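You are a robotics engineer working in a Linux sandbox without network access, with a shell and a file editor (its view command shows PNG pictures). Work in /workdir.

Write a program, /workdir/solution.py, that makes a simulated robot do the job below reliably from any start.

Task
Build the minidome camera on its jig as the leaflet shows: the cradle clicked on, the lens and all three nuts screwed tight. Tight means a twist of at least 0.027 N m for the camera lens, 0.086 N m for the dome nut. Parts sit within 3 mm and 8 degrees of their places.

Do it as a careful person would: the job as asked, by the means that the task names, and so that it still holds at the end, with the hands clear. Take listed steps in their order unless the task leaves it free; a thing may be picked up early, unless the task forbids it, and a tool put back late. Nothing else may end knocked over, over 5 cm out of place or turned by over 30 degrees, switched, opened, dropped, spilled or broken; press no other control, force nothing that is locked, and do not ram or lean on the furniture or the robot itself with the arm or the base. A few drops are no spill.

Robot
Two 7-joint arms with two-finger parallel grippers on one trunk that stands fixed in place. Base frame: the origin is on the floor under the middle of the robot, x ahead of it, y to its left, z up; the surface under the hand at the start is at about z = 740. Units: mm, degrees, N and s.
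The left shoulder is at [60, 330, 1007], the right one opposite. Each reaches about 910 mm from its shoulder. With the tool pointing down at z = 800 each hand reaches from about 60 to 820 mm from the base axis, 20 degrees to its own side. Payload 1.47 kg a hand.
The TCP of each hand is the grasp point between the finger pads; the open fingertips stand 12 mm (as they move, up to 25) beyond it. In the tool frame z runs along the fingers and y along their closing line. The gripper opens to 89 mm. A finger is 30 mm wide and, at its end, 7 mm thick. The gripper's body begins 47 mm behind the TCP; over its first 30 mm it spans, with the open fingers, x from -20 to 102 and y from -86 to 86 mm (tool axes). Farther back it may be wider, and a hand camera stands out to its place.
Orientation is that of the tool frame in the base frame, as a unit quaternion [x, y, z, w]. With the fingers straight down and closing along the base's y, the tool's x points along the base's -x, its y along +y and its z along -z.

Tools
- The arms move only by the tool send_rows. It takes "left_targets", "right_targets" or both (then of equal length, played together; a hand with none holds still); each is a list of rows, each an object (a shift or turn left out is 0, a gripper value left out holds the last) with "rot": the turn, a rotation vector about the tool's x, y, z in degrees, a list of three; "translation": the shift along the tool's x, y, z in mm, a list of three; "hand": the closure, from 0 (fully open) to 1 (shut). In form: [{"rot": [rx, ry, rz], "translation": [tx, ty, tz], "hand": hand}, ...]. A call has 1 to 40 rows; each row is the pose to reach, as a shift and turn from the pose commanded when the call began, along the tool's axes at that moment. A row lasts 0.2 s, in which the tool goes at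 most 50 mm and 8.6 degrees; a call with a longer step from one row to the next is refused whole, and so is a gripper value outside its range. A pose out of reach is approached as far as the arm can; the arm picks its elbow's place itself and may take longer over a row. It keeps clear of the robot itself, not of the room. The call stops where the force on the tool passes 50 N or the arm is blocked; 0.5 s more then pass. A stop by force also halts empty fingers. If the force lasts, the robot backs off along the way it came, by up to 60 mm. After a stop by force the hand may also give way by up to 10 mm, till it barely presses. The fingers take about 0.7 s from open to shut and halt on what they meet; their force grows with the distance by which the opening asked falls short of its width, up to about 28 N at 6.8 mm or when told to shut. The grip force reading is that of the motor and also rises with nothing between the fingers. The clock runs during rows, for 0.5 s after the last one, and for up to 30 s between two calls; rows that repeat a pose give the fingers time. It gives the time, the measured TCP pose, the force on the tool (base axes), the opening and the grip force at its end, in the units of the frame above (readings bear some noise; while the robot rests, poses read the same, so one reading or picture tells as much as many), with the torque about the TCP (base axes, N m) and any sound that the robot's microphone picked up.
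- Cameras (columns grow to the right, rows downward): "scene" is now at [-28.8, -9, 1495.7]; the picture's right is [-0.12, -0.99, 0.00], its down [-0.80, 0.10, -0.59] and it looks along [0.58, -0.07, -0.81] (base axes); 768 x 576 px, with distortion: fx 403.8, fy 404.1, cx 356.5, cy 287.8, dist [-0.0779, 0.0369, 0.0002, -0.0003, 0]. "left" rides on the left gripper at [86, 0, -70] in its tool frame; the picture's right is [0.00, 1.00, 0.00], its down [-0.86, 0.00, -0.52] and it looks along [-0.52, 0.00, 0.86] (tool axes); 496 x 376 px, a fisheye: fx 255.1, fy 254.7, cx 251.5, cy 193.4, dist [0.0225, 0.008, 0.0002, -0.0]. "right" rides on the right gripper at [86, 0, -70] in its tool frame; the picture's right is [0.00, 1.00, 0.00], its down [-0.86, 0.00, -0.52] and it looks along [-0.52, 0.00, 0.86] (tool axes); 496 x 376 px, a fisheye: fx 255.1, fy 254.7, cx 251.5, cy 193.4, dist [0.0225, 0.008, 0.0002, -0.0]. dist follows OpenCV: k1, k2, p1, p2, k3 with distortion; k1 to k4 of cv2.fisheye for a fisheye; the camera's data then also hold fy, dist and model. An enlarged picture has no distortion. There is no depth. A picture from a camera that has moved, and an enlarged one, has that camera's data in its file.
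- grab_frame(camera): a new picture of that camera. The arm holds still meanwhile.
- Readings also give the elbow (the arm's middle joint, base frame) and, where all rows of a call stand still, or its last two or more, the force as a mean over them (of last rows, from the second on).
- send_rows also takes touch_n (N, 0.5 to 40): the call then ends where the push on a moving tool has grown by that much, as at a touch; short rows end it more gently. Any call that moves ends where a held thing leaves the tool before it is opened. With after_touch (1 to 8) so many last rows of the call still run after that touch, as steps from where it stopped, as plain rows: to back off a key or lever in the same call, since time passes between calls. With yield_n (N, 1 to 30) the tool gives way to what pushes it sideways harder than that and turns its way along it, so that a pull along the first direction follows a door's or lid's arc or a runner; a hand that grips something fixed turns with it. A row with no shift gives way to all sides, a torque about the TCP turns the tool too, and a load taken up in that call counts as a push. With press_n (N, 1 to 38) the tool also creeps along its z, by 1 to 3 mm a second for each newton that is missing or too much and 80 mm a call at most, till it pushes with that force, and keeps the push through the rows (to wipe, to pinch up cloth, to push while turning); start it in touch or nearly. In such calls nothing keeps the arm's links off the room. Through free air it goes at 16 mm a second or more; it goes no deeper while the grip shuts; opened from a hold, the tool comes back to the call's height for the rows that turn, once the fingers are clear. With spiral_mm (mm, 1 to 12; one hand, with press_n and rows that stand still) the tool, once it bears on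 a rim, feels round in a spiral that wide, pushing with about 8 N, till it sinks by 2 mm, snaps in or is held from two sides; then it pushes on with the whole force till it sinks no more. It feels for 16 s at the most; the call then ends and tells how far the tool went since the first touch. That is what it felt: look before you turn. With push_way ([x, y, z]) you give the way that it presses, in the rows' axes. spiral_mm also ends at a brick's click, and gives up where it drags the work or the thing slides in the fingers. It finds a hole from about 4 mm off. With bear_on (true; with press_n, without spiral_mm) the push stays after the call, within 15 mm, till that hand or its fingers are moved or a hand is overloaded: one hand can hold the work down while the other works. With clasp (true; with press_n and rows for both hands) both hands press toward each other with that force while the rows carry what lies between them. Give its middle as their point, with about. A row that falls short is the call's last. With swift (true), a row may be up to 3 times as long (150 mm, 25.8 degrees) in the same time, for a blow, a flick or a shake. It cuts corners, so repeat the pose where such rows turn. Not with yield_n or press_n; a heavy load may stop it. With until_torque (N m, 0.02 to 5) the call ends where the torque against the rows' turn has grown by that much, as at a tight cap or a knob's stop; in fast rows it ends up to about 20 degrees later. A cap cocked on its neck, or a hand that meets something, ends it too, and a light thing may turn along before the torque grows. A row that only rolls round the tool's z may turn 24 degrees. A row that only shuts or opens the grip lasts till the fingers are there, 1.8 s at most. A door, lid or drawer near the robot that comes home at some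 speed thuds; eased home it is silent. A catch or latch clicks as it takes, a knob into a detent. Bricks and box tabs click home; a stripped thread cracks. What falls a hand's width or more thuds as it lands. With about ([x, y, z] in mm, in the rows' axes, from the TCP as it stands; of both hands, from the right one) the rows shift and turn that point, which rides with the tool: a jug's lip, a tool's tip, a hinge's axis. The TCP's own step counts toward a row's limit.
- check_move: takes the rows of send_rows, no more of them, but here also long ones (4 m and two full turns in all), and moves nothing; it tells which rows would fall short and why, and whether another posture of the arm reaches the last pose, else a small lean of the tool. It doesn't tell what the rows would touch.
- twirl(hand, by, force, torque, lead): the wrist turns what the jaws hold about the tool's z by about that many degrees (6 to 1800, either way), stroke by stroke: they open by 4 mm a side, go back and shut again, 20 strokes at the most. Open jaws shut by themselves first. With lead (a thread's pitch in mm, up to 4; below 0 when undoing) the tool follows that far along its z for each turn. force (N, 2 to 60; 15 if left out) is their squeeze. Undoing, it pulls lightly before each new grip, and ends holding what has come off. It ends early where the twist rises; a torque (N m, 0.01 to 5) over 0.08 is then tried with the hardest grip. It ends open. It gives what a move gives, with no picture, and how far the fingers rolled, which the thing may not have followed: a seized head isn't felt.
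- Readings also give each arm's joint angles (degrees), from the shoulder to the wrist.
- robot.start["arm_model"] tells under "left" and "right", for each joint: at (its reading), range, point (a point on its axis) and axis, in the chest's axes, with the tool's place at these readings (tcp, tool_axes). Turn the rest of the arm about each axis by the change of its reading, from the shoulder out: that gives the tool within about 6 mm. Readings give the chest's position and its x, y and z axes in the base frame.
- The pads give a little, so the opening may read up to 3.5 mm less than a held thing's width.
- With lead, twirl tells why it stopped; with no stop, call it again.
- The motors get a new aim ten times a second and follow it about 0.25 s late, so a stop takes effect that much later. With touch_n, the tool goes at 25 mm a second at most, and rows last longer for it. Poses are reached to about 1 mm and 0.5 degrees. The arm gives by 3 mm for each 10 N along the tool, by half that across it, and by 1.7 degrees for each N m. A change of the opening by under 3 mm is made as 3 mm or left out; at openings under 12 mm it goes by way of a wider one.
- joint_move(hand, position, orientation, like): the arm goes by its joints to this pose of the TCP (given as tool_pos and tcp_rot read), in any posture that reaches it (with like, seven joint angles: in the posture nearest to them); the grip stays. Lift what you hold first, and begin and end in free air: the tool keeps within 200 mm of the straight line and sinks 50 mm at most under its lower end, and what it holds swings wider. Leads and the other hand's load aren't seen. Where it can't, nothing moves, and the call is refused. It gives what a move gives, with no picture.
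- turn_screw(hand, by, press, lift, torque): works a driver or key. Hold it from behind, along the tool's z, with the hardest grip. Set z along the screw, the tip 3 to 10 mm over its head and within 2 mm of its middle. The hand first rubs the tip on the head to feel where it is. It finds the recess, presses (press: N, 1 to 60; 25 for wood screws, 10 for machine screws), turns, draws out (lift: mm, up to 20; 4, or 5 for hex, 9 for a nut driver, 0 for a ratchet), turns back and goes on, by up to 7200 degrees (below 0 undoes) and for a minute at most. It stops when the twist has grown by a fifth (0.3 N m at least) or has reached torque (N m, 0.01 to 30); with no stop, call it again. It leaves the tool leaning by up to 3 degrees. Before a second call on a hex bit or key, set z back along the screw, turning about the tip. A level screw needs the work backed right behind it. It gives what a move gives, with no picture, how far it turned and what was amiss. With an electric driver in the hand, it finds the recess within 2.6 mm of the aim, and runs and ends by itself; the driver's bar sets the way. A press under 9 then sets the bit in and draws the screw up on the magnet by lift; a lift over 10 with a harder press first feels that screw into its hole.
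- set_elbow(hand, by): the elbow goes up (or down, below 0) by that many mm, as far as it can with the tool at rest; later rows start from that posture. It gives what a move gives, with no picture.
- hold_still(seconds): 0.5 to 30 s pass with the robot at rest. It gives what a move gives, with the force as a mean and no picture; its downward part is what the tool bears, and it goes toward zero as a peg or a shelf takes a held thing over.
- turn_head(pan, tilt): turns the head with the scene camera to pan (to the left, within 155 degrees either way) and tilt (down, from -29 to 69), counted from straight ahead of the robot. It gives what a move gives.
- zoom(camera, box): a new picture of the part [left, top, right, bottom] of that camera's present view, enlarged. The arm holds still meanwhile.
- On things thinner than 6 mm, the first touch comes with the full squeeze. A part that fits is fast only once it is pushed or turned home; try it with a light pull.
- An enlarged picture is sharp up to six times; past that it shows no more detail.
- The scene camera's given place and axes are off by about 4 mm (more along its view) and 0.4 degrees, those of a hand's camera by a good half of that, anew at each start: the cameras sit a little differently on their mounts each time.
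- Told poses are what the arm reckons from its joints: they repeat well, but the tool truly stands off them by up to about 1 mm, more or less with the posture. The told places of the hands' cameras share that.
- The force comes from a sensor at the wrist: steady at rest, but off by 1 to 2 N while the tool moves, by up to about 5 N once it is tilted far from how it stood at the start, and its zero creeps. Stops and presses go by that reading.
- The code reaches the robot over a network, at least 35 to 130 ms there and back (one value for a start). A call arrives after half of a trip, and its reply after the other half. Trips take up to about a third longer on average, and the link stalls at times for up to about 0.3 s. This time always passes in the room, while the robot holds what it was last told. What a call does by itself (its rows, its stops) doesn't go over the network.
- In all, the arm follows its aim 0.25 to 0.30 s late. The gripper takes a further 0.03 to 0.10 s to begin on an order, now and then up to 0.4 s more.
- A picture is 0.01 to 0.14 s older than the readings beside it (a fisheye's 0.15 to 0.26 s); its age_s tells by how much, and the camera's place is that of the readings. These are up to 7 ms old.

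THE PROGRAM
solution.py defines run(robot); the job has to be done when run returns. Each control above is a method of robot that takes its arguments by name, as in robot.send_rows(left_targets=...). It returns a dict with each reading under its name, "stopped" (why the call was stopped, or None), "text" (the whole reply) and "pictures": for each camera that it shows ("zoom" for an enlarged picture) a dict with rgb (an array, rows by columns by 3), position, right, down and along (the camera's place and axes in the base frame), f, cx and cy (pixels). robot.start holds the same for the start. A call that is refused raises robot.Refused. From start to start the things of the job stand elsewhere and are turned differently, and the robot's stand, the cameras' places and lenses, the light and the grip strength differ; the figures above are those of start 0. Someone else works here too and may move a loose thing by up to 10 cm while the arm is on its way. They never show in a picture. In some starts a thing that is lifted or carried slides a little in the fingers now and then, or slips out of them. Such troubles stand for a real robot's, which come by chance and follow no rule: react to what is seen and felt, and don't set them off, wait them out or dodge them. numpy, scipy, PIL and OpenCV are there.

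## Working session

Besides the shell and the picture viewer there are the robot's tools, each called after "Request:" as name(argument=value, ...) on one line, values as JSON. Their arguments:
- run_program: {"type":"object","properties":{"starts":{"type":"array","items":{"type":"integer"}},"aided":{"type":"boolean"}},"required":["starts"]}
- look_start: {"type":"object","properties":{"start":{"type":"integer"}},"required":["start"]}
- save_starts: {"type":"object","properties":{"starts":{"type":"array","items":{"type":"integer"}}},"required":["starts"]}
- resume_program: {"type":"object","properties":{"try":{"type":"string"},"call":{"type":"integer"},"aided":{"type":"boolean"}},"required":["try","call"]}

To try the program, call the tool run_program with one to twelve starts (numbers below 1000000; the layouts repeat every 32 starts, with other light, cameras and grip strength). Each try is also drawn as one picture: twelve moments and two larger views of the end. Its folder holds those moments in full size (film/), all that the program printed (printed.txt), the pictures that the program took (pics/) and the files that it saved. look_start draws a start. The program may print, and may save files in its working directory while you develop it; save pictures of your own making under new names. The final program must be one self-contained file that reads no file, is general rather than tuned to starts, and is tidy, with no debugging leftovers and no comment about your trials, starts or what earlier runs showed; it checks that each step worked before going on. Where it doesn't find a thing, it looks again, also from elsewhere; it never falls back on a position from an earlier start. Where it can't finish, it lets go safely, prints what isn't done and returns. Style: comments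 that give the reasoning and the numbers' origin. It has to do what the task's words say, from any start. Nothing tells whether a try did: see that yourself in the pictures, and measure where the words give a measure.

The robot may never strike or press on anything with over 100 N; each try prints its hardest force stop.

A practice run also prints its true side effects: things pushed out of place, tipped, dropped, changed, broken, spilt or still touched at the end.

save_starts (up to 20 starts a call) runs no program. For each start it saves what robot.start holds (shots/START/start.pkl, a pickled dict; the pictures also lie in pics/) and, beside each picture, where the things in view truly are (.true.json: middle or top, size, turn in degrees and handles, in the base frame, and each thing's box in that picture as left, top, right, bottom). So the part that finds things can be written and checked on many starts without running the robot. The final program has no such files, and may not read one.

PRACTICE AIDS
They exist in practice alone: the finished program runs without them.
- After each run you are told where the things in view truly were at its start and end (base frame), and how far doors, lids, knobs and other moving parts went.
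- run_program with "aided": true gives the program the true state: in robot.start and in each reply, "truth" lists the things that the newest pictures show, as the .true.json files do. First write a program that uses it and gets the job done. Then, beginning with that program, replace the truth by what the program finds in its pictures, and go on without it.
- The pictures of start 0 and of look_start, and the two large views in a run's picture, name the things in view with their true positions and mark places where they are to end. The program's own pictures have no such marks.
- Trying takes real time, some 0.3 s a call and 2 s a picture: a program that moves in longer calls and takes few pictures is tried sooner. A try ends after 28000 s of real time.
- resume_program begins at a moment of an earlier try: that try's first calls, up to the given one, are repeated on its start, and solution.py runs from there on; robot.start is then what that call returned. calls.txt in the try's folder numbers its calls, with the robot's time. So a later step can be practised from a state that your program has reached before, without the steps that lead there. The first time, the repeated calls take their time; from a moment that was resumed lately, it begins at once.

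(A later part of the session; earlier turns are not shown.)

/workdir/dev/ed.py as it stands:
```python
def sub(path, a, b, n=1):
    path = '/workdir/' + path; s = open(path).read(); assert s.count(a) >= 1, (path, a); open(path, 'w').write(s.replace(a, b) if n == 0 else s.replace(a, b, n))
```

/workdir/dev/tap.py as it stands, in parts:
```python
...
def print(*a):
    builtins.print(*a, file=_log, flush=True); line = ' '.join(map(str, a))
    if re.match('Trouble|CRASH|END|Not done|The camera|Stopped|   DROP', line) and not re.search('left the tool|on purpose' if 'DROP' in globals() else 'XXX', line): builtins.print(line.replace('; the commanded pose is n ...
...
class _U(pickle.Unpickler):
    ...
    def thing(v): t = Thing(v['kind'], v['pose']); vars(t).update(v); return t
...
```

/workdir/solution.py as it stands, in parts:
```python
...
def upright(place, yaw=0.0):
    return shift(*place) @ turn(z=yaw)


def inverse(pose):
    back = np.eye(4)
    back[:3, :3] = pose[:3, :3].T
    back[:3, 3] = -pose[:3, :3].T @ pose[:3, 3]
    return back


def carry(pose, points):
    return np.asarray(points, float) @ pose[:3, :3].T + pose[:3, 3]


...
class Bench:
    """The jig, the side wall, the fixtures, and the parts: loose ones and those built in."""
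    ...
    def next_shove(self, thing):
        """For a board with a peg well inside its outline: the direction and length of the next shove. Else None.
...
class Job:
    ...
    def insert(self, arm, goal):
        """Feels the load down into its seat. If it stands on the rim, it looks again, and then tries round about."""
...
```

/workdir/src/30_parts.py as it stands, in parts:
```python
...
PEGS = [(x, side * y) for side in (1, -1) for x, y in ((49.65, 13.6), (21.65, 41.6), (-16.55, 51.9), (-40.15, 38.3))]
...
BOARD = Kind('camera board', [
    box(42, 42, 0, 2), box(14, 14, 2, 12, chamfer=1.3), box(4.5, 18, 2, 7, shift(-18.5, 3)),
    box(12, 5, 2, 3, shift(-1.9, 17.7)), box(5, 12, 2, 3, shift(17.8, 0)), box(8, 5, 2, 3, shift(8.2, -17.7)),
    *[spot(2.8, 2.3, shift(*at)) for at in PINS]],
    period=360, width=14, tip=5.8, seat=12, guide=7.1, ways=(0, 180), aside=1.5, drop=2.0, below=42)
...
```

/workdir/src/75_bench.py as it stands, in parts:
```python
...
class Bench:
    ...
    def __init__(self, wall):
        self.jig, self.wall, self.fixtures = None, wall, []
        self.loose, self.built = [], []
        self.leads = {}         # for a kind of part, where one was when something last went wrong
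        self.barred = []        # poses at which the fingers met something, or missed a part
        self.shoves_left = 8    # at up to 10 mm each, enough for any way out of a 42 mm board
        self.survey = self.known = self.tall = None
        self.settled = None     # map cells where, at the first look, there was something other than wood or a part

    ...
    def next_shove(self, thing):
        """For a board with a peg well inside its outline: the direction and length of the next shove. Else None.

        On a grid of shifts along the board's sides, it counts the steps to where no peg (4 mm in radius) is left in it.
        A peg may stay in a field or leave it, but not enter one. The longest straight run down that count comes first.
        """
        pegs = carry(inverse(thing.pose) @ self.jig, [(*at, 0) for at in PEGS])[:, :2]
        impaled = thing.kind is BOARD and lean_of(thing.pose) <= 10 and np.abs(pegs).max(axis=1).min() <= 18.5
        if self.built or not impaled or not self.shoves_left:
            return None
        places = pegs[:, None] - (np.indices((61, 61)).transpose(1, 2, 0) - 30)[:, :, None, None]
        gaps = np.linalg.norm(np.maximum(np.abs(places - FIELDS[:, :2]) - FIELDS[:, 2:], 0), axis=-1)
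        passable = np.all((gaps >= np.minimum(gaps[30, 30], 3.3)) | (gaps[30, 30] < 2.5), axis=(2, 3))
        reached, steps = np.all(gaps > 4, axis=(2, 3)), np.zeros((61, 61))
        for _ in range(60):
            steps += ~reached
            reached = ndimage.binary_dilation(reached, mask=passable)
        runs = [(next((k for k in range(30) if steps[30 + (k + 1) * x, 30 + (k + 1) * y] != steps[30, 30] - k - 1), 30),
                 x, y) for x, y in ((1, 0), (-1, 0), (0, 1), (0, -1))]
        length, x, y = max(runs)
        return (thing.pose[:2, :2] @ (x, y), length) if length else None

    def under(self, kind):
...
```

```bash
cd /workdir; ls runs/064_start61; sed -n 36,135p runs/064_start61/calls.txt | cut -c1-150 | awk '{printf "%s | ", $0} NR%3==0{print ""}'; echo; grep -E "^ +[0-9]+ +[0-9]+s " runs/063_start29/log.txt | sed -n 38,62p | cut -c1-150
```

```text
calls.txt
film
film.png
pics
printed.txt
solution.py
36 59.3 s joint_move | 37 60.3 s send_rows | 38 60.3 s zoom | 
39 62.1 s send_rows | 40 62.2 s zoom | 41 93.0 s send_rows | 
42 94.4 s send_rows | 43 95.4 s send_rows | 44 96.9 s send_rows | 
45 98.2 s send_rows | 46 99.8 s send_rows | 47 101.4 s send_rows | 
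48 103.0 s send_rows | 49 104.6 s send_rows | 50 106.1 s send_rows | 
51 107.7 s send_rows | 52 109.3 s send_rows | 53 110.9 s send_rows | 
54 112.5 s send_rows | 55 114.0 s send_rows | 56 115.6 s send_rows | 
57 117.2 s send_rows | 58 118.8 s send_rows | 59 120.4 s send_rows | 
60 122.0 s send_rows | 61 123.5 s send_rows | 62 125.1 s send_rows | 
63 126.7 s send_rows | 64 128.3 s send_rows | 65 129.8 s send_rows | 
66 131.4 s send_rows | 67 133.0 s send_rows | 68 134.6 s send_rows | 
69 136.2 s send_rows | 70 137.8 s send_rows | 71 139.3 s send_rows | 
72 140.9 s send_rows | 73 142.5 s send_rows | 74 144.1 s send_rows | 
75 145.7 s send_rows | 76 147.2 s send_rows | 77 148.8 s send_rows | 
78 150.4 s send_rows | 79 152.0 s send_rows | 80 153.6 s send_rows | 
81 155.2 s send_rows | 82 156.8 s send_rows | 83 158.3 s send_rows | 
84 159.9 s send_rows | 85 161.5 s send_rows | 86 163.1 s send_rows | 
87 164.7 s send_rows | 88 166.2 s send_rows | 89 167.8 s send_rows | 
90 169.4 s send_rows | 91 171.0 s send_rows | 92 172.2 s send_rows | 
93 173.6 s send_rows | 94 174.8 s send_rows | 95 176.9 s joint_move | 
96 177.9 s turn_head | 97 178.0 s grab_frame | 98 178.0 s zoom | 
99 178.1 s zoom | 100 178.2 s zoom | 101 178.3 s zoom | 
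102 178.4 s zoom | 103 178.5 s zoom | 104 178.6 s zoom | 
105 178.6 s zoom | 106 189.9 s joint_move | 107 192.0 s send_rows | 
108 192.1 s zoom | 109 192.2 s zoom | 110 227.4 s joint_move | 
111 228.6 s send_rows | 112 228.7 s zoom | 113 230.5 s send_rows | 
114 230.6 s zoom | 115 231.8 s send_rows | 116 233.2 s send_rows | 
117 234.2 s send_rows | 118 235.5 s send_rows | 119 236.9 s send_rows | 
120 247.7 s send_rows | 121 248.7 s send_rows | 122 249.8 s send_rows | 
123 254.9 s joint_move | 124 256.0 s turn_head | 125 256.1 s grab_frame | 
126 256.1 s zoom | 127 256.2 s zoom | 128 256.3 s zoom | 
129 256.4 s zoom | 130 256.5 s zoom | 131 256.6 s zoom | 
132 256.6 s zoom | 133 256.7 s zoom | 134 268.6 s joint_move | 
135 270.1 s send_rows | 
   53   100s r 30 rows  -> [666.8, -66.8, 781.8] F[31.4, 0.7, -2.7] Tz0.240 w14.3/23 
   54   106s r 30 rows  -> [666.5, -66.9, 781.9] F[31.2, 0.5, -2.3] Tz0.340 w14.3/23 
   55   113s r 30 rows  -> [666.3, -67.1, 781.9] F[32.8, 0.8, -3.3] Tz0.300 w14.3/23 
   56   120s r 30 rows  -> [666.2, -67.2, 781.9] F[32.7, 0.6, -3.1] Tz0.370 w14.3/23 
   57   126s r 30 rows  -> [666.1, -67.2, 781.9] F[32.5, 0.4, -3.1] Tz0.400 w14.3/23 
   58   133s r 30 rows  -> [666.1, -67.3, 781.9] F[32.1, 0.2, -2.8] Tz0.350 w14.8/23 
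   59   139s r 30 rows  -> [666.0, -67.2, 782.0] F[32.4, -0.5, -3.1] Tz0.400 w14.8/23 
   60   146s r 30 rows  -> [665.9, -67.2, 782.0] F[32.1, -0.5, -2.8] Tz0.400 w14.3/23 
   61   153s r 30 rows  -> [665.8, -67.3, 782.0] F[34.0, -0.2, -3.5] Tz0.410 w14.3/23 
   62   159s r 30 rows  -> [665.8, -67.3, 782.0] F[32.5, -0.6, -3.1] Tz0.410 w14.3/23 
   63   166s r 30 rows  -> [665.8, -67.3, 782.1] F[32.1, -0.7, -2.8] Tz0.410 w14.3/23 
   64   172s r 30 rows  -> [665.7, -67.3, 782.1] F[32.1, -0.5, -2.8] Tz0.410 w14.3/23 
   65   174s r 3 rows  -> [666.1, -67.4, 782.1] F[1.4, 0.0, 1.0] Tz0.270 w14.8/23 
   66   175s r 1 rows hand 0.68  -> [665.0, -67.6, 782.2] F[0.1, -0.7, 1.4] Tz0.010 w28.3/0 
   67   176s r 4 rows  -> [665.7, -67.4, 803.3] F[-0.3, -0.1, 0.4] Tz-0.010 w28.3/0 
   69   178s r 2 rows  -> [664.9, -68.0, 862.7] F[0.0, -0.2, 0.2] Tz0.020 w28.3/0 
   70   182s r joint_move  dq 1 -> [620.3, -55.4, 875.5] F[0.1, -0.4, 0.4] Tz0.040 w28.3/0 
   71   182s r 1 rows hand 0.68  -> [620.6, -55.8, 875.3] F[-0.1, -0.4, 0.2] Tz0.030 w28.3/0 
   73   184s r 4 rows  -> [657.4, -66.3, 798.0] F[0.1, -0.2, 0.6] Tz0.010 w28.3/0 
   75   186s r 1 rows  -> [659.3, -66.6, 794.1] F[-0.1, 0.0, 0.4] Tz0.010 w28.3/0 
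   76   187s r 4 rows {'touch_n': 6} -> [662.8, -67.9, 786.6] F[-1.3, -0.4, 2.5] Tz0.060 w28.3/0 
   77   188s r 1 rows hand 0.82  -> [662.7, -67.9, 785.2] F[-0.2, -0.4, 0.4] Tz0.030 w16.5/0 
   78   189s r 5 rows {'touch_n': 3} -> [663.5, -67.8, 784.6] F[-0.6, -0.7, 0.7] Tz0.040 w16.5/0 stopped in row 3 (right hand): TOUCH
   79   190s r 5 rows {'touch_n': 3} -> [663.5, -67.6, 784.6] F[-0.3, -0.2, 0.7] Tz0.020 w16.5/0 stopped in row 3 (right hand): TOUCH
   80   192s r 3 rows hand 1.00  -> [663.5, -67.8, 784.6] F[0.0, -0.5, 0.3] Tz0.090 w14.0/18 
```

View /workdir/runs/064_start61/film.png

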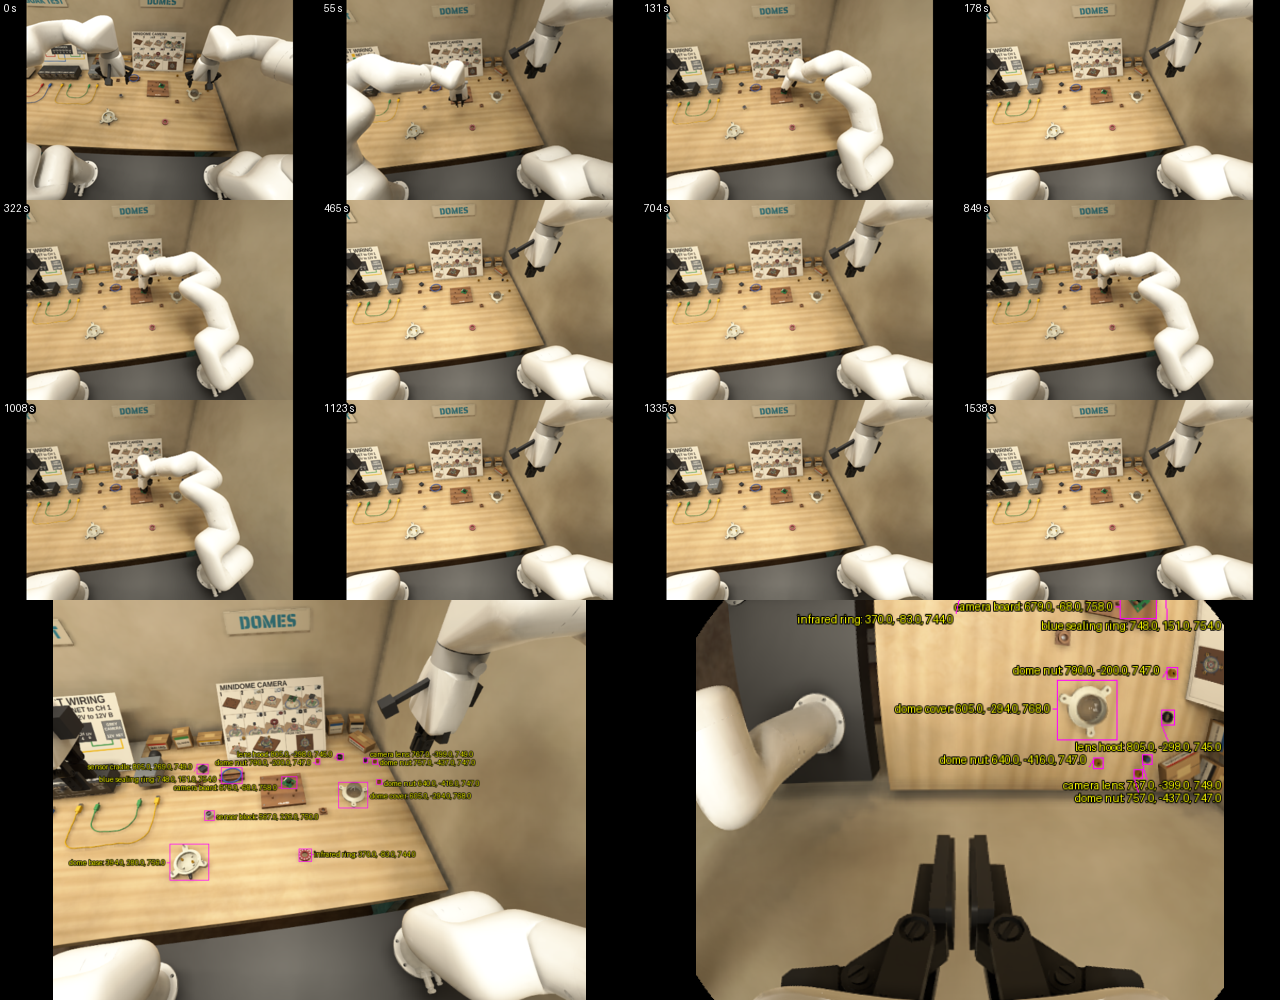

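View /workdir/runs/064_start58/film.png

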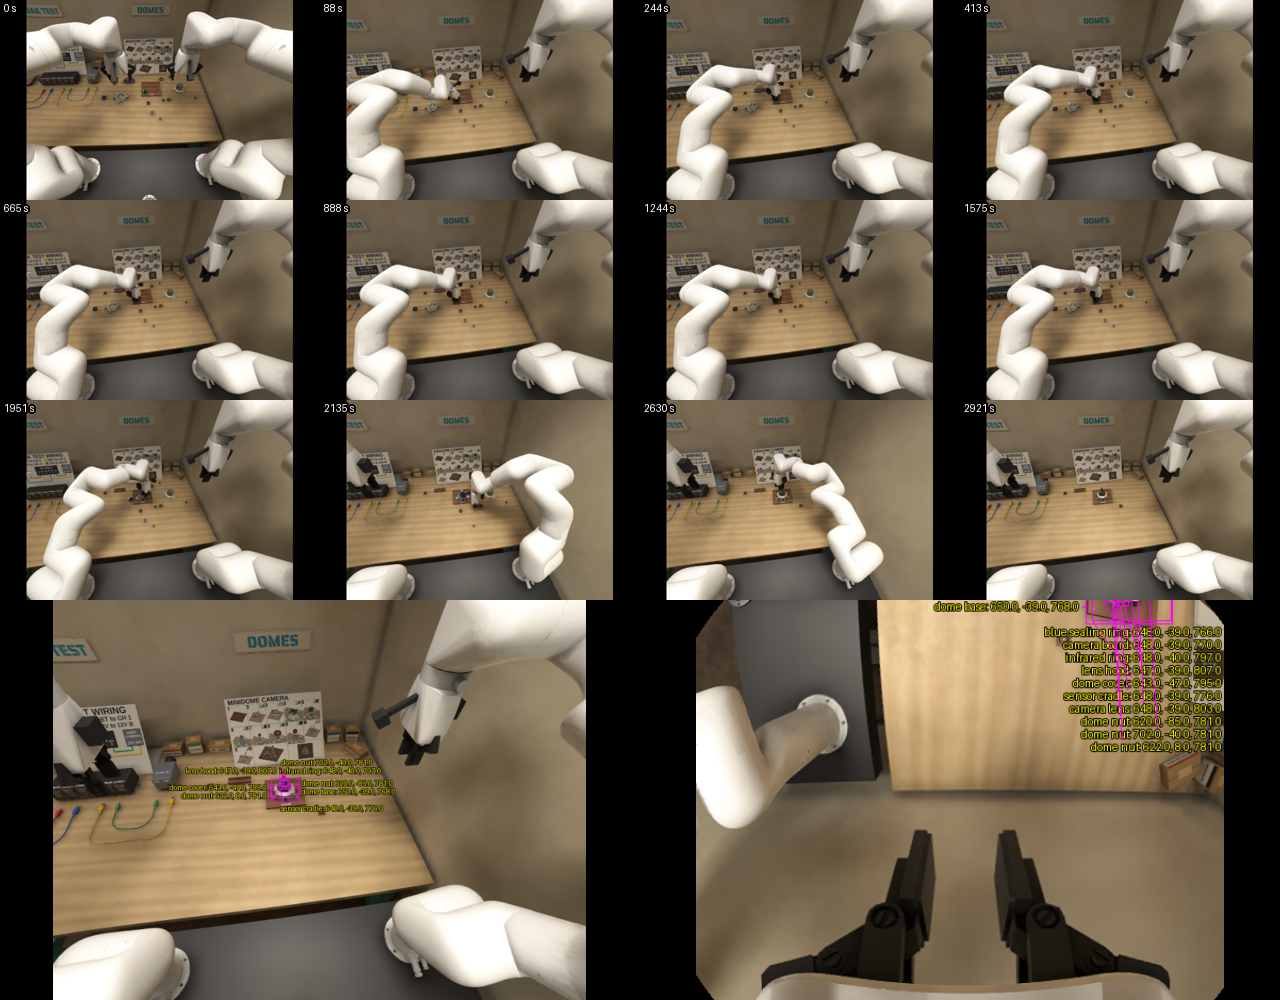

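```bash
cd /workdir; for s in 61 58; do awk '{d=$2-p; p=$2; if($4=="send_rows" && d>6.3 && d<7.2){n++; l=l" "$1}} END{print "long calls", n, l}' runs/064_start$s/calls.txt | cut -c1-700; done
cat > /tmp/t_sh.py <<'E'
import sys; sys.path.insert(0,'/workdir')
from solution import *
import types
b=Bench(-485)
rng=np.random.default_rng(0)
for jy in (-90,90,0):
  b.jig=upright([650,-38.5,752],jy)
  T=types.SimpleNamespace(kind=BOARD,pose=upright([670.3,-68.6,752],-111))
  print(jy,carry(inverse(T.pose)@b.jig,[(*a,0) for a in PEGS])[:,:2].round(1).tolist())
E
python3 /tmp/t_sh.py; grep -n "^PEGS\|^NEST" -A1 src/30_parts.py; sed -n 70,90p src/30_parts.py; ls runs/064_start61/pics | sed -n 1,80p | grep png | tr '\n' ' '
```

```text
long calls  
long calls 88  52 53 54 55 56 57 58 59 60 61 62 63 85 86 87 88 89 90 91 92 93 94 95 96 97 816 817 818 819 820 821 822 823 824 825 826 827 828 829 830 831 832 923 924 925 926 927 928 929 930 931 932 933 934 935 936 937 938 939 958 959 960 961 962 963 964 965 966 967 968 969 970 971 972 973 994 995 996 997 998 999 1000 1001 1002 1003 1004 1005 1006
-90 [[20.7, 0.8], [-15.5, 16.9], [-54.9, 12.8], [-72.0, -8.4], [30.4, -24.6], [14.3, -60.8], [-17.7, -84.1], [-44.6, -79.9]]
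90 [[-62.3, -60.2], [-26.1, -76.3], [13.2, -72.3], [30.4, -51.1], [-72.1, -34.8], [-55.9, 1.3], [-24.0, 24.6], [2.9, 20.4]]
0 [[-51.3, 11.7], [-67.4, -24.4], [-63.3, -63.8], [-42.2, -80.9], [-25.9, 21.5], [10.3, 5.4], [33.6, -26.6], [29.3, -53.5]]
60:PEGS = [(x, side * y) for side in (1, -1) for x, y in ((49.65, 13.6), (21.65, 41.6), (-16.55, 51.9), (-40.15, 38.3))]
61-JIG = [box(153.8, 158.4, -12, 0),
--
65:NEST = shift(-2.35)
66-
    *[rod(9, 0, 11.9, radial(STUD_CIRCLE - 5, angle), core=(5, 0)) for angle in THIRDS],
    *[peg(2.5, 11.9, STUD_TOP, 1.4, 1.9, radial(STUD_CIRCLE, angle)) for angle in THIRDS],
    *[Solid([(0, 5), (3.85, 5), (3.85, 12), (2, 12), (2, 16.9), (0.9, 19.1), (0, 19.1)], shift(*at)) for at in PINS],
    *[rod(2.9, 5, 12, shift(*at)) for at in ((15, -15), (-15, 15), (-16, -15))],
    peg(5.5, 0, 17.3, 3, 4.8, shift(-41.5, 0, 6.3) @ turn(y=-90))],
    period=360, width=84, tip=6.5, seat=0, guide=10, ways=(0, 180), aside=4.3, drop=1.0)
# The sealing ring squashes at 1 N and is pinched by its wall, 37 mm off its middle.
SEAL = Kind('sealing ring', [tube(36, 41, 0, 4)],
            period=0, width=7.5, tip=0.4, seat=12, guide=3.5, across=(37, -37), drop=2.5)
# The board is too thin for its edges and is taken by its plug.
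BOARD = Kind('camera board', [
    box(42, 42, 0, 2), box(14, 14, 2, 12, chamfer=1.3), box(4.5, 18, 2, 7, shift(-18.5, 3)),
    box(12, 5, 2, 3, shift(-1.9, 17.7)), box(5, 12, 2, 3, shift(17.8, 0)), box(8, 5, 2, 3, shift(8.2, -17.7)),
    *[spot(2.8, 2.3, shift(*at)) for at in PINS]],
    period=360, width=14, tip=5.8, seat=12, guide=7.1, ways=(0, 180), aside=1.5, drop=2.0, below=42)
# A peg that stands through the board catches on its plug, its socket and the lines along its holes' edges.
# These are the fields between those lines, each as its middle and half its size.
FIELDS = np.array([(0, 0, 21, 12.2), (-4.4, 15, 16.6, 2.8), (19.4, 15, 1.6, 2.8), (0, 19.4, 21, 1.6),
                   (-14.9, -15, 6.1, 2.8), (8.9, -15, 12.1, 2.8), (0, -19.4, 21, 1.6),
                   (0, 0, 7, 7), (-18.5, 3, 2.2, 9)])
CRADLE = Kind('sensor cradle', [
000_left.png 000_right.png 000_scene.png 006_scene.png 007_zoom.png 008_zoom.png 009_zoom.png 010_zoom.png 011_zoom.png 012_zoom.png 013_zoom.png 014_zoom.png 018_zoom.png 019_zoom.png 023_zoom.png 034_zoom.png 045_zoom.png 048_zoom.png 117_scene.png 118_zoom.png 119_zoom.png 120_zoom.png 121_zoom.png 122_zoom.png 123_zoom.png 124_zoom.png 125_zoom.png 129_zoom.png 130_zoom.png 134_zoom.png 136_zoom.png 148_scene.png 149_zoom.png 150_zoom.png 151_zoom.png 152_zoom.png 153_zoom.png 154_zoom.png 155_zoom.png 156_zoom.png 
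```

```bash
cd /workdir; cat > /tmp/t_sh.py <<'E'
import sys; sys.path.insert(0,'/workdir')
from solution import *
import types, collections
b=Bench(-485)
rng=np.random.default_rng(0)
b.jig=upright([650,-38.5,752],0)
for name,(x,y,yaw0) in {'29 start':(670.3,-68.6,-111),'29 end':(678.3,-68.6,-132),'26 start':(607.2,11.5,-132)}.items():
 for k in (0,90,180,270):
  c=collections.Counter()
  for i in range(16):
    T=types.SimpleNamespace(kind=BOARD,pose=upright([x+rng.normal()*.8,y+rng.normal()*.8,752],yaw0+k+rng.normal()))
    s=b.next_shove(T)
    c[None if s is None else (int(np.round(np.degrees(np.arctan2(s[0][1],s[0][0]))/10)*10), s[1]//4*4)]+=1
  p=carry(inverse(T.pose)@b.jig,[(*a,0) for a in PEGS])[:,:2]
  print(name,k,p[np.abs(p).max(1)<30].round(1).tolist(),dict(c))
E
python3 /tmp/t_sh.py; sed -n 1,30p dev/replay.py; grep -n "def examine" -A28 src/80_job.py
```

```text
29 start 0 [[-24.2, 23.0], [11.5, 5.6]] {(160, 0): 7, (160, 4): 5, None: 4}
29 start 90 [[22.6, 25.5], [5.8, -10.3]] {(160, 20): 10, (160, 16): 6}
29 start 180 [[25.4, -21.4], [-10.7, -5.1]] {None: 16}
29 start 270 [[-20.7, -28.0], [-5.4, 8.5]] {None: 14, (-20, 16): 1, (-20, 20): 1}
29 end 0 [[-29.0, 3.2], [10.6, 1.9]] {None: 16}
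29 end 90 [[3.7, 27.2], [2.3, -12.4]] {(140, 24): 4, (140, 20): 12}
29 end 180 [[26.5, -5.0], [-13.1, -3.2]] {None: 16}
29 end 270 [[-5.3, -27.8], [-3.1, 11.7]] {(-40, 16): 16}
26 start 0 [[-18.6, 19.5], [7.4, 11.5]] {(50, 8): 8, (50, 16): 2, (50, 4): 5, None: 1}
26 start 90 [[16.5, 21.3], [7.8, -4.5]] {(140, 16): 9, (140, 12): 6, (-130, 0): 1}
26 start 180 [[18.1, -19.6], [-7.8, -11.0]] {(50, 16): 4, None: 12}
26 start 270 [[-18.9, -19.6], [-9.8, 6.1]] {None: 16}
__file__='/workdir/dev/lib.py'
exec(open('dev/lib.py').read())
import sys
_h=Hunt.best
def best(self,place,within,yaws,leans,heights):
    c=time.process_time(); o=_h(self,place,within,yaws,leans,heights)
    if o[0] is not None and (o[1]>0.4 or '-v' in sys.argv): print('   hunt',place.round(),within,np.round(leans),'->',carry(o[0],[0,0,self.kind.height/2]).round(),'lean %.0f %.2f col %.2f %.1fs'%(lean_of(o[0]),o[1],self.credit(o[0]),time.process_time()-c))
    return o
Hunt.best=best
ims=[]
for c in sys.argv[1:]:
    if c[0]=='-': continue
    v,d,bl=load_view('runs/%s.pkl'%c); k=KK[d['name']]; t=Thing(k,d['before'].copy(),level=d['level']); print(c); t.pose[2,3]=min(t.pose[2,3],752) if '-l' in sys.argv else t.pose[2,3]; c0=time.process_time()
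    st=stencil_of(v,tint_of(c),k,alike_in(bl,k)); t.sure=d.get('sure',d['distance']<20); ok=t.observe(v,d['distance'],bl,new_rests(d['rests']),st); pickle.dump(t.pose,open('/tmp/%s.pkl'%d['name'],'wb')) if ok and '-s' in sys.argv else 0; print(ok,t.middle(),'lean %.0f'%lean_of(t.pose),'%.0fs'%(time.process_time()-c0))
    ims+=[draw(v,[(k.solids,t.pose,bl)] if ok else []), np.uint8(st.smooth*200) if st else v.rgb]
mosaic([cv2.resize(i,(400,400)) for i in ims],4,'pics/a.png')
128:    def examine(self, arm, thing, distance, loose=False):
129-        """Looks at a thing with the hand's camera. Returns whether it is within distance of its believed place."""
130-        bench = self.bench
131-        view = arm.look(thing.middle(), thing.kind.radius + distance + 10)
132-        more = (bench.rests(thing), stencil_of(view, arm.tint, thing.kind, bench.alike(thing))) if loose else ()
133-        return thing.observe(view, distance, arm.hand_solids() + bench.blockers(thing.middle(), thing), *more)
134-
135-    def peer(self, doubtful):
136-        """Looks from close by for a part that may be about, first where its colour shows. Returns it, or None."""
137-        bench, kind, place = self.bench, doubtful.kind, doubtful.middle()
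138-        bench.loose = [other for other in bench.loose if other.sure or other.kind is not kind]
139-        arm = self.overlook(doubtful.pose[:3, 3], BACK_OFF + 30)
140-        if arm is None:
141-            return None
142-        stencil = stencil_of(arm.look(place, 85), arm.tint, kind, bench.alike(doubtful))
143-        guesses = [(Thing(kind, shift(*blot - place) @ doubtful.pose, False, doubtful.level), 6 + kind.radius / 2)
144-                   for blot in (blots(stencil, kind, place)[:3] if stencil else [])]
145-        for thing, distance in [*guesses, (doubtful, 40)]:
146-            if self.examine(arm, thing, distance, loose=True):
147-                thing.sure = True
148-                bench.loose = [thing] + [other for other in bench.loose
149-                                         if norm(other.middle() - thing.middle()) > (10 if other.sure else 20)]
150-                bench.map_fixtures()
151-                return thing
152-        return None
153-
154-    def whereabouts(self, kind):
155-        """Where a part may be: where one was lost, where the head saw it, and what only the hands' cameras see."""
156-        bench = self.bench
```

View /workdir/runs/064_start61/pics/048_zoom.png

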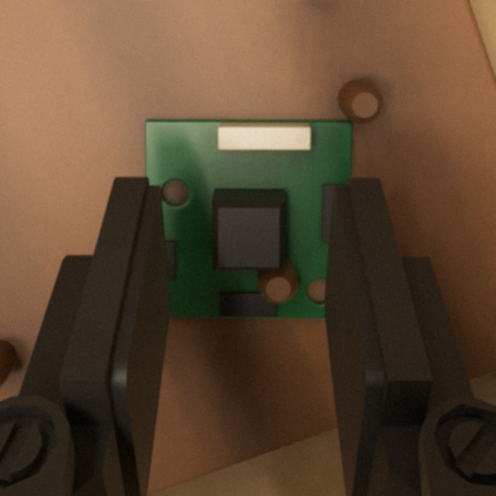

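```bash
cd /workdir; python3 - <<'E'
exec(open('dev/ed.py').read())
sub('src/75_bench.py', """        passable = np.all((gaps >= np.minimum(gaps[30, 30], 3.3)) | (gaps[30, 30] < 2.5), axis=(2, 3))
        reached, steps = np.all(gaps > 4, axis=(2, 3)), np.zeros((61, 61))
        for _ in range(60):
            steps += ~reached
            reached = ndimage.binary_dilation(reached, mask=passable)
        runs = [(next((k for k in range(30) if steps[30 + (k + 1) * x, 30 + (k + 1) * y] != steps[30, 30] - k - 1), 30),
                 x, y) for x, y in ((1, 0), (-1, 0), (0, 1), (0, -1))]
        length, x, y = max(runs)
        return (thing.pose[:2, :2] @ (x, y), length) if length else None
""", """        for room in (3.3, 2.3):      # a way may be missed by the millimetre to which the board's place is known
            passable = np.all((gaps >= np.minimum(gaps[30, 30], room)) | (gaps[30, 30] < 2.5), axis=(2, 3))
            reached, steps = np.all(gaps > 4, axis=(2, 3)), np.zeros((61, 61))
            for _ in range(60):
                steps += ~reached
                reached = ndimage.binary_dilation(reached, mask=passable)
            gained = steps[30, 30] - steps
            length, x, y = max((next((k for k in range(30) if gained[30 + (k + 1) * x, 30 + (k + 1) * y] != k + 1), 30),
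                                x, y) for x, y in ((1, 0), (-1, 0), (0, 1), (0, -1)))
            if length:
                return thing.pose[:2, :2] @ (x, y), length
        return None
""")
sub('src/75_bench.py', "self.shoves_left = 8    # at up to 10 mm each, enough for any way out of a 42 mm board", "self.shoves_left = 12   # at up to 10 mm each, twice what a way out of a 42 mm board takes")
E
python3 dev/build.py; awk 'length>120{print FILENAME": "FNR": "length}' solution.py
cat > /tmp/t_sh.py <<'E'
import sys; sys.path.insert(0,'/workdir'); sys.path.insert(0,'/tmp')
import solution as C, final_b as B, numpy as np, types, collections
rng=np.random.default_rng(0)
for name,(x,y,yaw0) in {'29 start':(670.3,-68.6,-111),'29 leg2':(666.9,-68.4,-107),'26 start':(607.2,11.5,-132),'26 leg2':(613.2,16.8,-140)}.items():
  c=[collections.Counter(),collections.Counter()]; same=0
  for i in range(40):
    pose=C.upright([x+rng.normal()*.8,y+rng.normal()*.8,752],yaw0+rng.normal()); o=[]
    for M,cc in zip((B,C),c):
      b=M.Bench(-485); b.jig=M.upright([650,-38.5,752],0)
      s=b.next_shove(types.SimpleNamespace(kind=M.BOARD,pose=pose)); o.append(s)
      cc[None if s is None else int(np.round(np.degrees(np.arctan2(s[0][1],s[0][0]))/10)*10)]+=1
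    same+= o[0] is None or (np.allclose(o[0][0],o[1][0]) and o[0][1]==o[1][1])
  print(name,'B',dict(c[0]),'C',dict(c[1]),'agree',same)
E
python3 /tmp/t_sh.py
```

```text
2272 lines
29 start B {160: 31, None: 8, 70: 1} C {160: 37, 70: 3} agree 40
29 leg2 B {70: 39, 160: 1} C {70: 39, 160: 1} agree 40
26 start B {50: 38, None: 2} C {50: 39, -130: 1} agree 40
26 leg2 B {None: 40} C {-50: 5, None: 34, 40: 1} agree 40
```

```bash
cd /workdir; cp solution.py /tmp/final_c.py; rm -rf /tmp/src_final_c; cp -r src /tmp/src_final_c; diff /tmp/final_b.py solution.py | wc -l; grep -c -i -E "truth|pickle|open\(" solution.py
```

```text
27
0
```

Request:
run_program(starts=[54,57])

```text
start 54: the program ran to its end; ended at 1045 s after 646 calls; force stops 0; side effects: none; picture: runs/065_start54/film.png
truly, at the start (base frame, mm): dome base middle [461.0, 305.0, 756.0], turned 97.0 degrees; blue sealing ring middle [748.0, 151.0, 754.0], turned -90.0 degrees; camera board middle [733.0, 65.0, 746.0], turned -7.0 degrees; sensor block middle [528.0, -6.0, 750.0], turned 98.0 degrees; infrared ring middle [796.0, -144.0, 744.0], turned -83.0 degrees; lens hood middle [526.0, -133.0, 745.0], turned 119.0 degrees; dome cover middle [685.0, -216.0, 768.0], turned 165.0 degrees; sensor cradle middle [411.0, 34.0, 749.0], turned 122.0 degrees; camera lens middle [542.0, 60.0, 749.0], turned -18.0 degrees; dome nut middle [487.0, -324.0, 747.0], turned -35.0 degrees; dome nut middle [458.0, -152.0, 747.0], turned -154.0 degrees; dome nut middle [608.0, -323.0, 747.0], turned 65.0 degrees
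truly, at the end (base frame, mm): dome base middle [650.0, -39.0, 768.0], turned -91.0 degrees; blue sealing ring middle [648.0, -38.0, 766.0], turned -90.0 degrees; camera board middle [648.0, -39.0, 770.0], turned -92.0 degrees; sensor block middle [648.0, -39.0, 788.0], turned 88.0 degrees; infrared ring middle [648.0, -39.0, 797.0], turned -58.0 degrees; lens hood middle [647.0, -39.0, 807.0], turned 121.0 degrees; dome cover middle [643.0, -47.0, 795.0], turned 149.0 degrees; sensor cradle middle [648.0, -39.0, 776.0], turned 88.0 degrees; camera lens middle [648.0, -39.0, 803.0], turned -50.0 degrees; dome nut middle [621.0, -85.0, 781.0], turned -42.0 degrees; dome nut middle [702.0, -39.0, 781.0], turned 44.0 degrees; dome nut middle [622.0, 8.0, 781.0], turned 122.0 degrees
The camera is built. N m: camera lens 0.140, dome nut 0.147, dome nut 0.149, dome nut 0.155

start 57: the program ran to its end; ended at 1069 s after 643 calls; force stops 0; side effects: none; picture: runs/065_start57/film.png
truly, at the start (base frame, mm): dome base middle [487.0, 111.0, 756.0], turned -50.0 degrees; blue sealing ring middle [748.0, 151.0, 754.0], turned -90.0 degrees; camera board middle [653.0, 264.0, 746.0], turned 60.0 degrees; sensor block middle [687.0, 76.0, 750.0], turned 123.0 degrees; infrared ring middle [482.0, -59.0, 744.0], turned -27.0 degrees; lens hood middle [411.0, -103.0, 745.0], turned 149.0 degrees; dome cover middle [675.0, -253.0, 768.0], turned -74.0 degrees; sensor cradle middle [450.0, 360.0, 749.0], turned -36.0 degrees; camera lens middle [772.0, -123.0, 749.0], turned -48.0 degrees; dome nut middle [784.0, 5.0, 747.0], turned 152.0 degrees; dome nut middle [791.0, -39.0, 747.0], turned 35.0 degrees; dome nut middle [493.0, -289.0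, 747.0], turned -171.0 degrees; yellow network plug middle [661.0, 426.0, 746.0], turned -90.0 degrees; green power plug middle [660.0, 491.0, 746.0], turned -90.0 degrees; green power lead middle [579.0, 569.0, 743.0]
truly, at the end (base frame, mm): dome base middle [650.0, -39.0, 768.0], turned -91.0 degrees; blue sealing ring middle [648.0, -39.0, 766.0], turned -89.0 degrees; camera board middle [648.0, -39.0, 770.0], turned -92.0 degrees; sensor block middle [648.0, -39.0, 788.0], turned 87.0 degrees; infrared ring middle [649.0, -39.0, 797.0], turned -30.0 degrees; lens hood middle [648.0, -39.0, 807.0], turned 149.0 degrees; dome cover middle [659.0, -38.0, 795.0], turned -91.0 degrees; sensor cradle middle [648.0, -39.0, 776.0], turned -92.0 degrees; camera lens middle [648.0, -39.0, 803.0], turned -51.0 degrees; dome nut middle [622.0, 8.0, 781.0], turned 168.0 degrees; dome nut middle [621.0, -85.0, 781.0], turned 8.0 degrees; dome nut middle [702.0, -39.0, 781.0], turned 64.0 degrees
Trouble: the dome cover is not where it was
The camera is built. N m: camera lens 0.110, dome nut 0.139, dome nut 0.137, dome nut 0.136
```

```bash
cd /workdir; cmp solution.py /tmp/final_c.py && echo same; grep -h -c -E "left the tool|do not hold" runs/053_start2[89]/printed.txt; cut -c1-110 runs/053_start28/printed.txt
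```

```text
same
2
9
Trouble: the sealing ring is not in the fingers as it was taken
Trouble: row 1 steps farther than a row can; nothing moved
Trouble: stopped in row 9 (left hand): the held thing left the tool; the commanded pose is now the measured on
Trouble: the sealing ring is not in the fingers as it was taken
Trouble: row 1 steps farther than a row can; nothing moved
Trouble: stopped in row 4 (left hand): the held thing left the tool; the commanded pose is now the measured on
Trouble: the sealing ring is not where it was
The camera is built. N m: camera lens 0.090, dome nut 0.164, dome nut 0.146, dome nut 0.148
```

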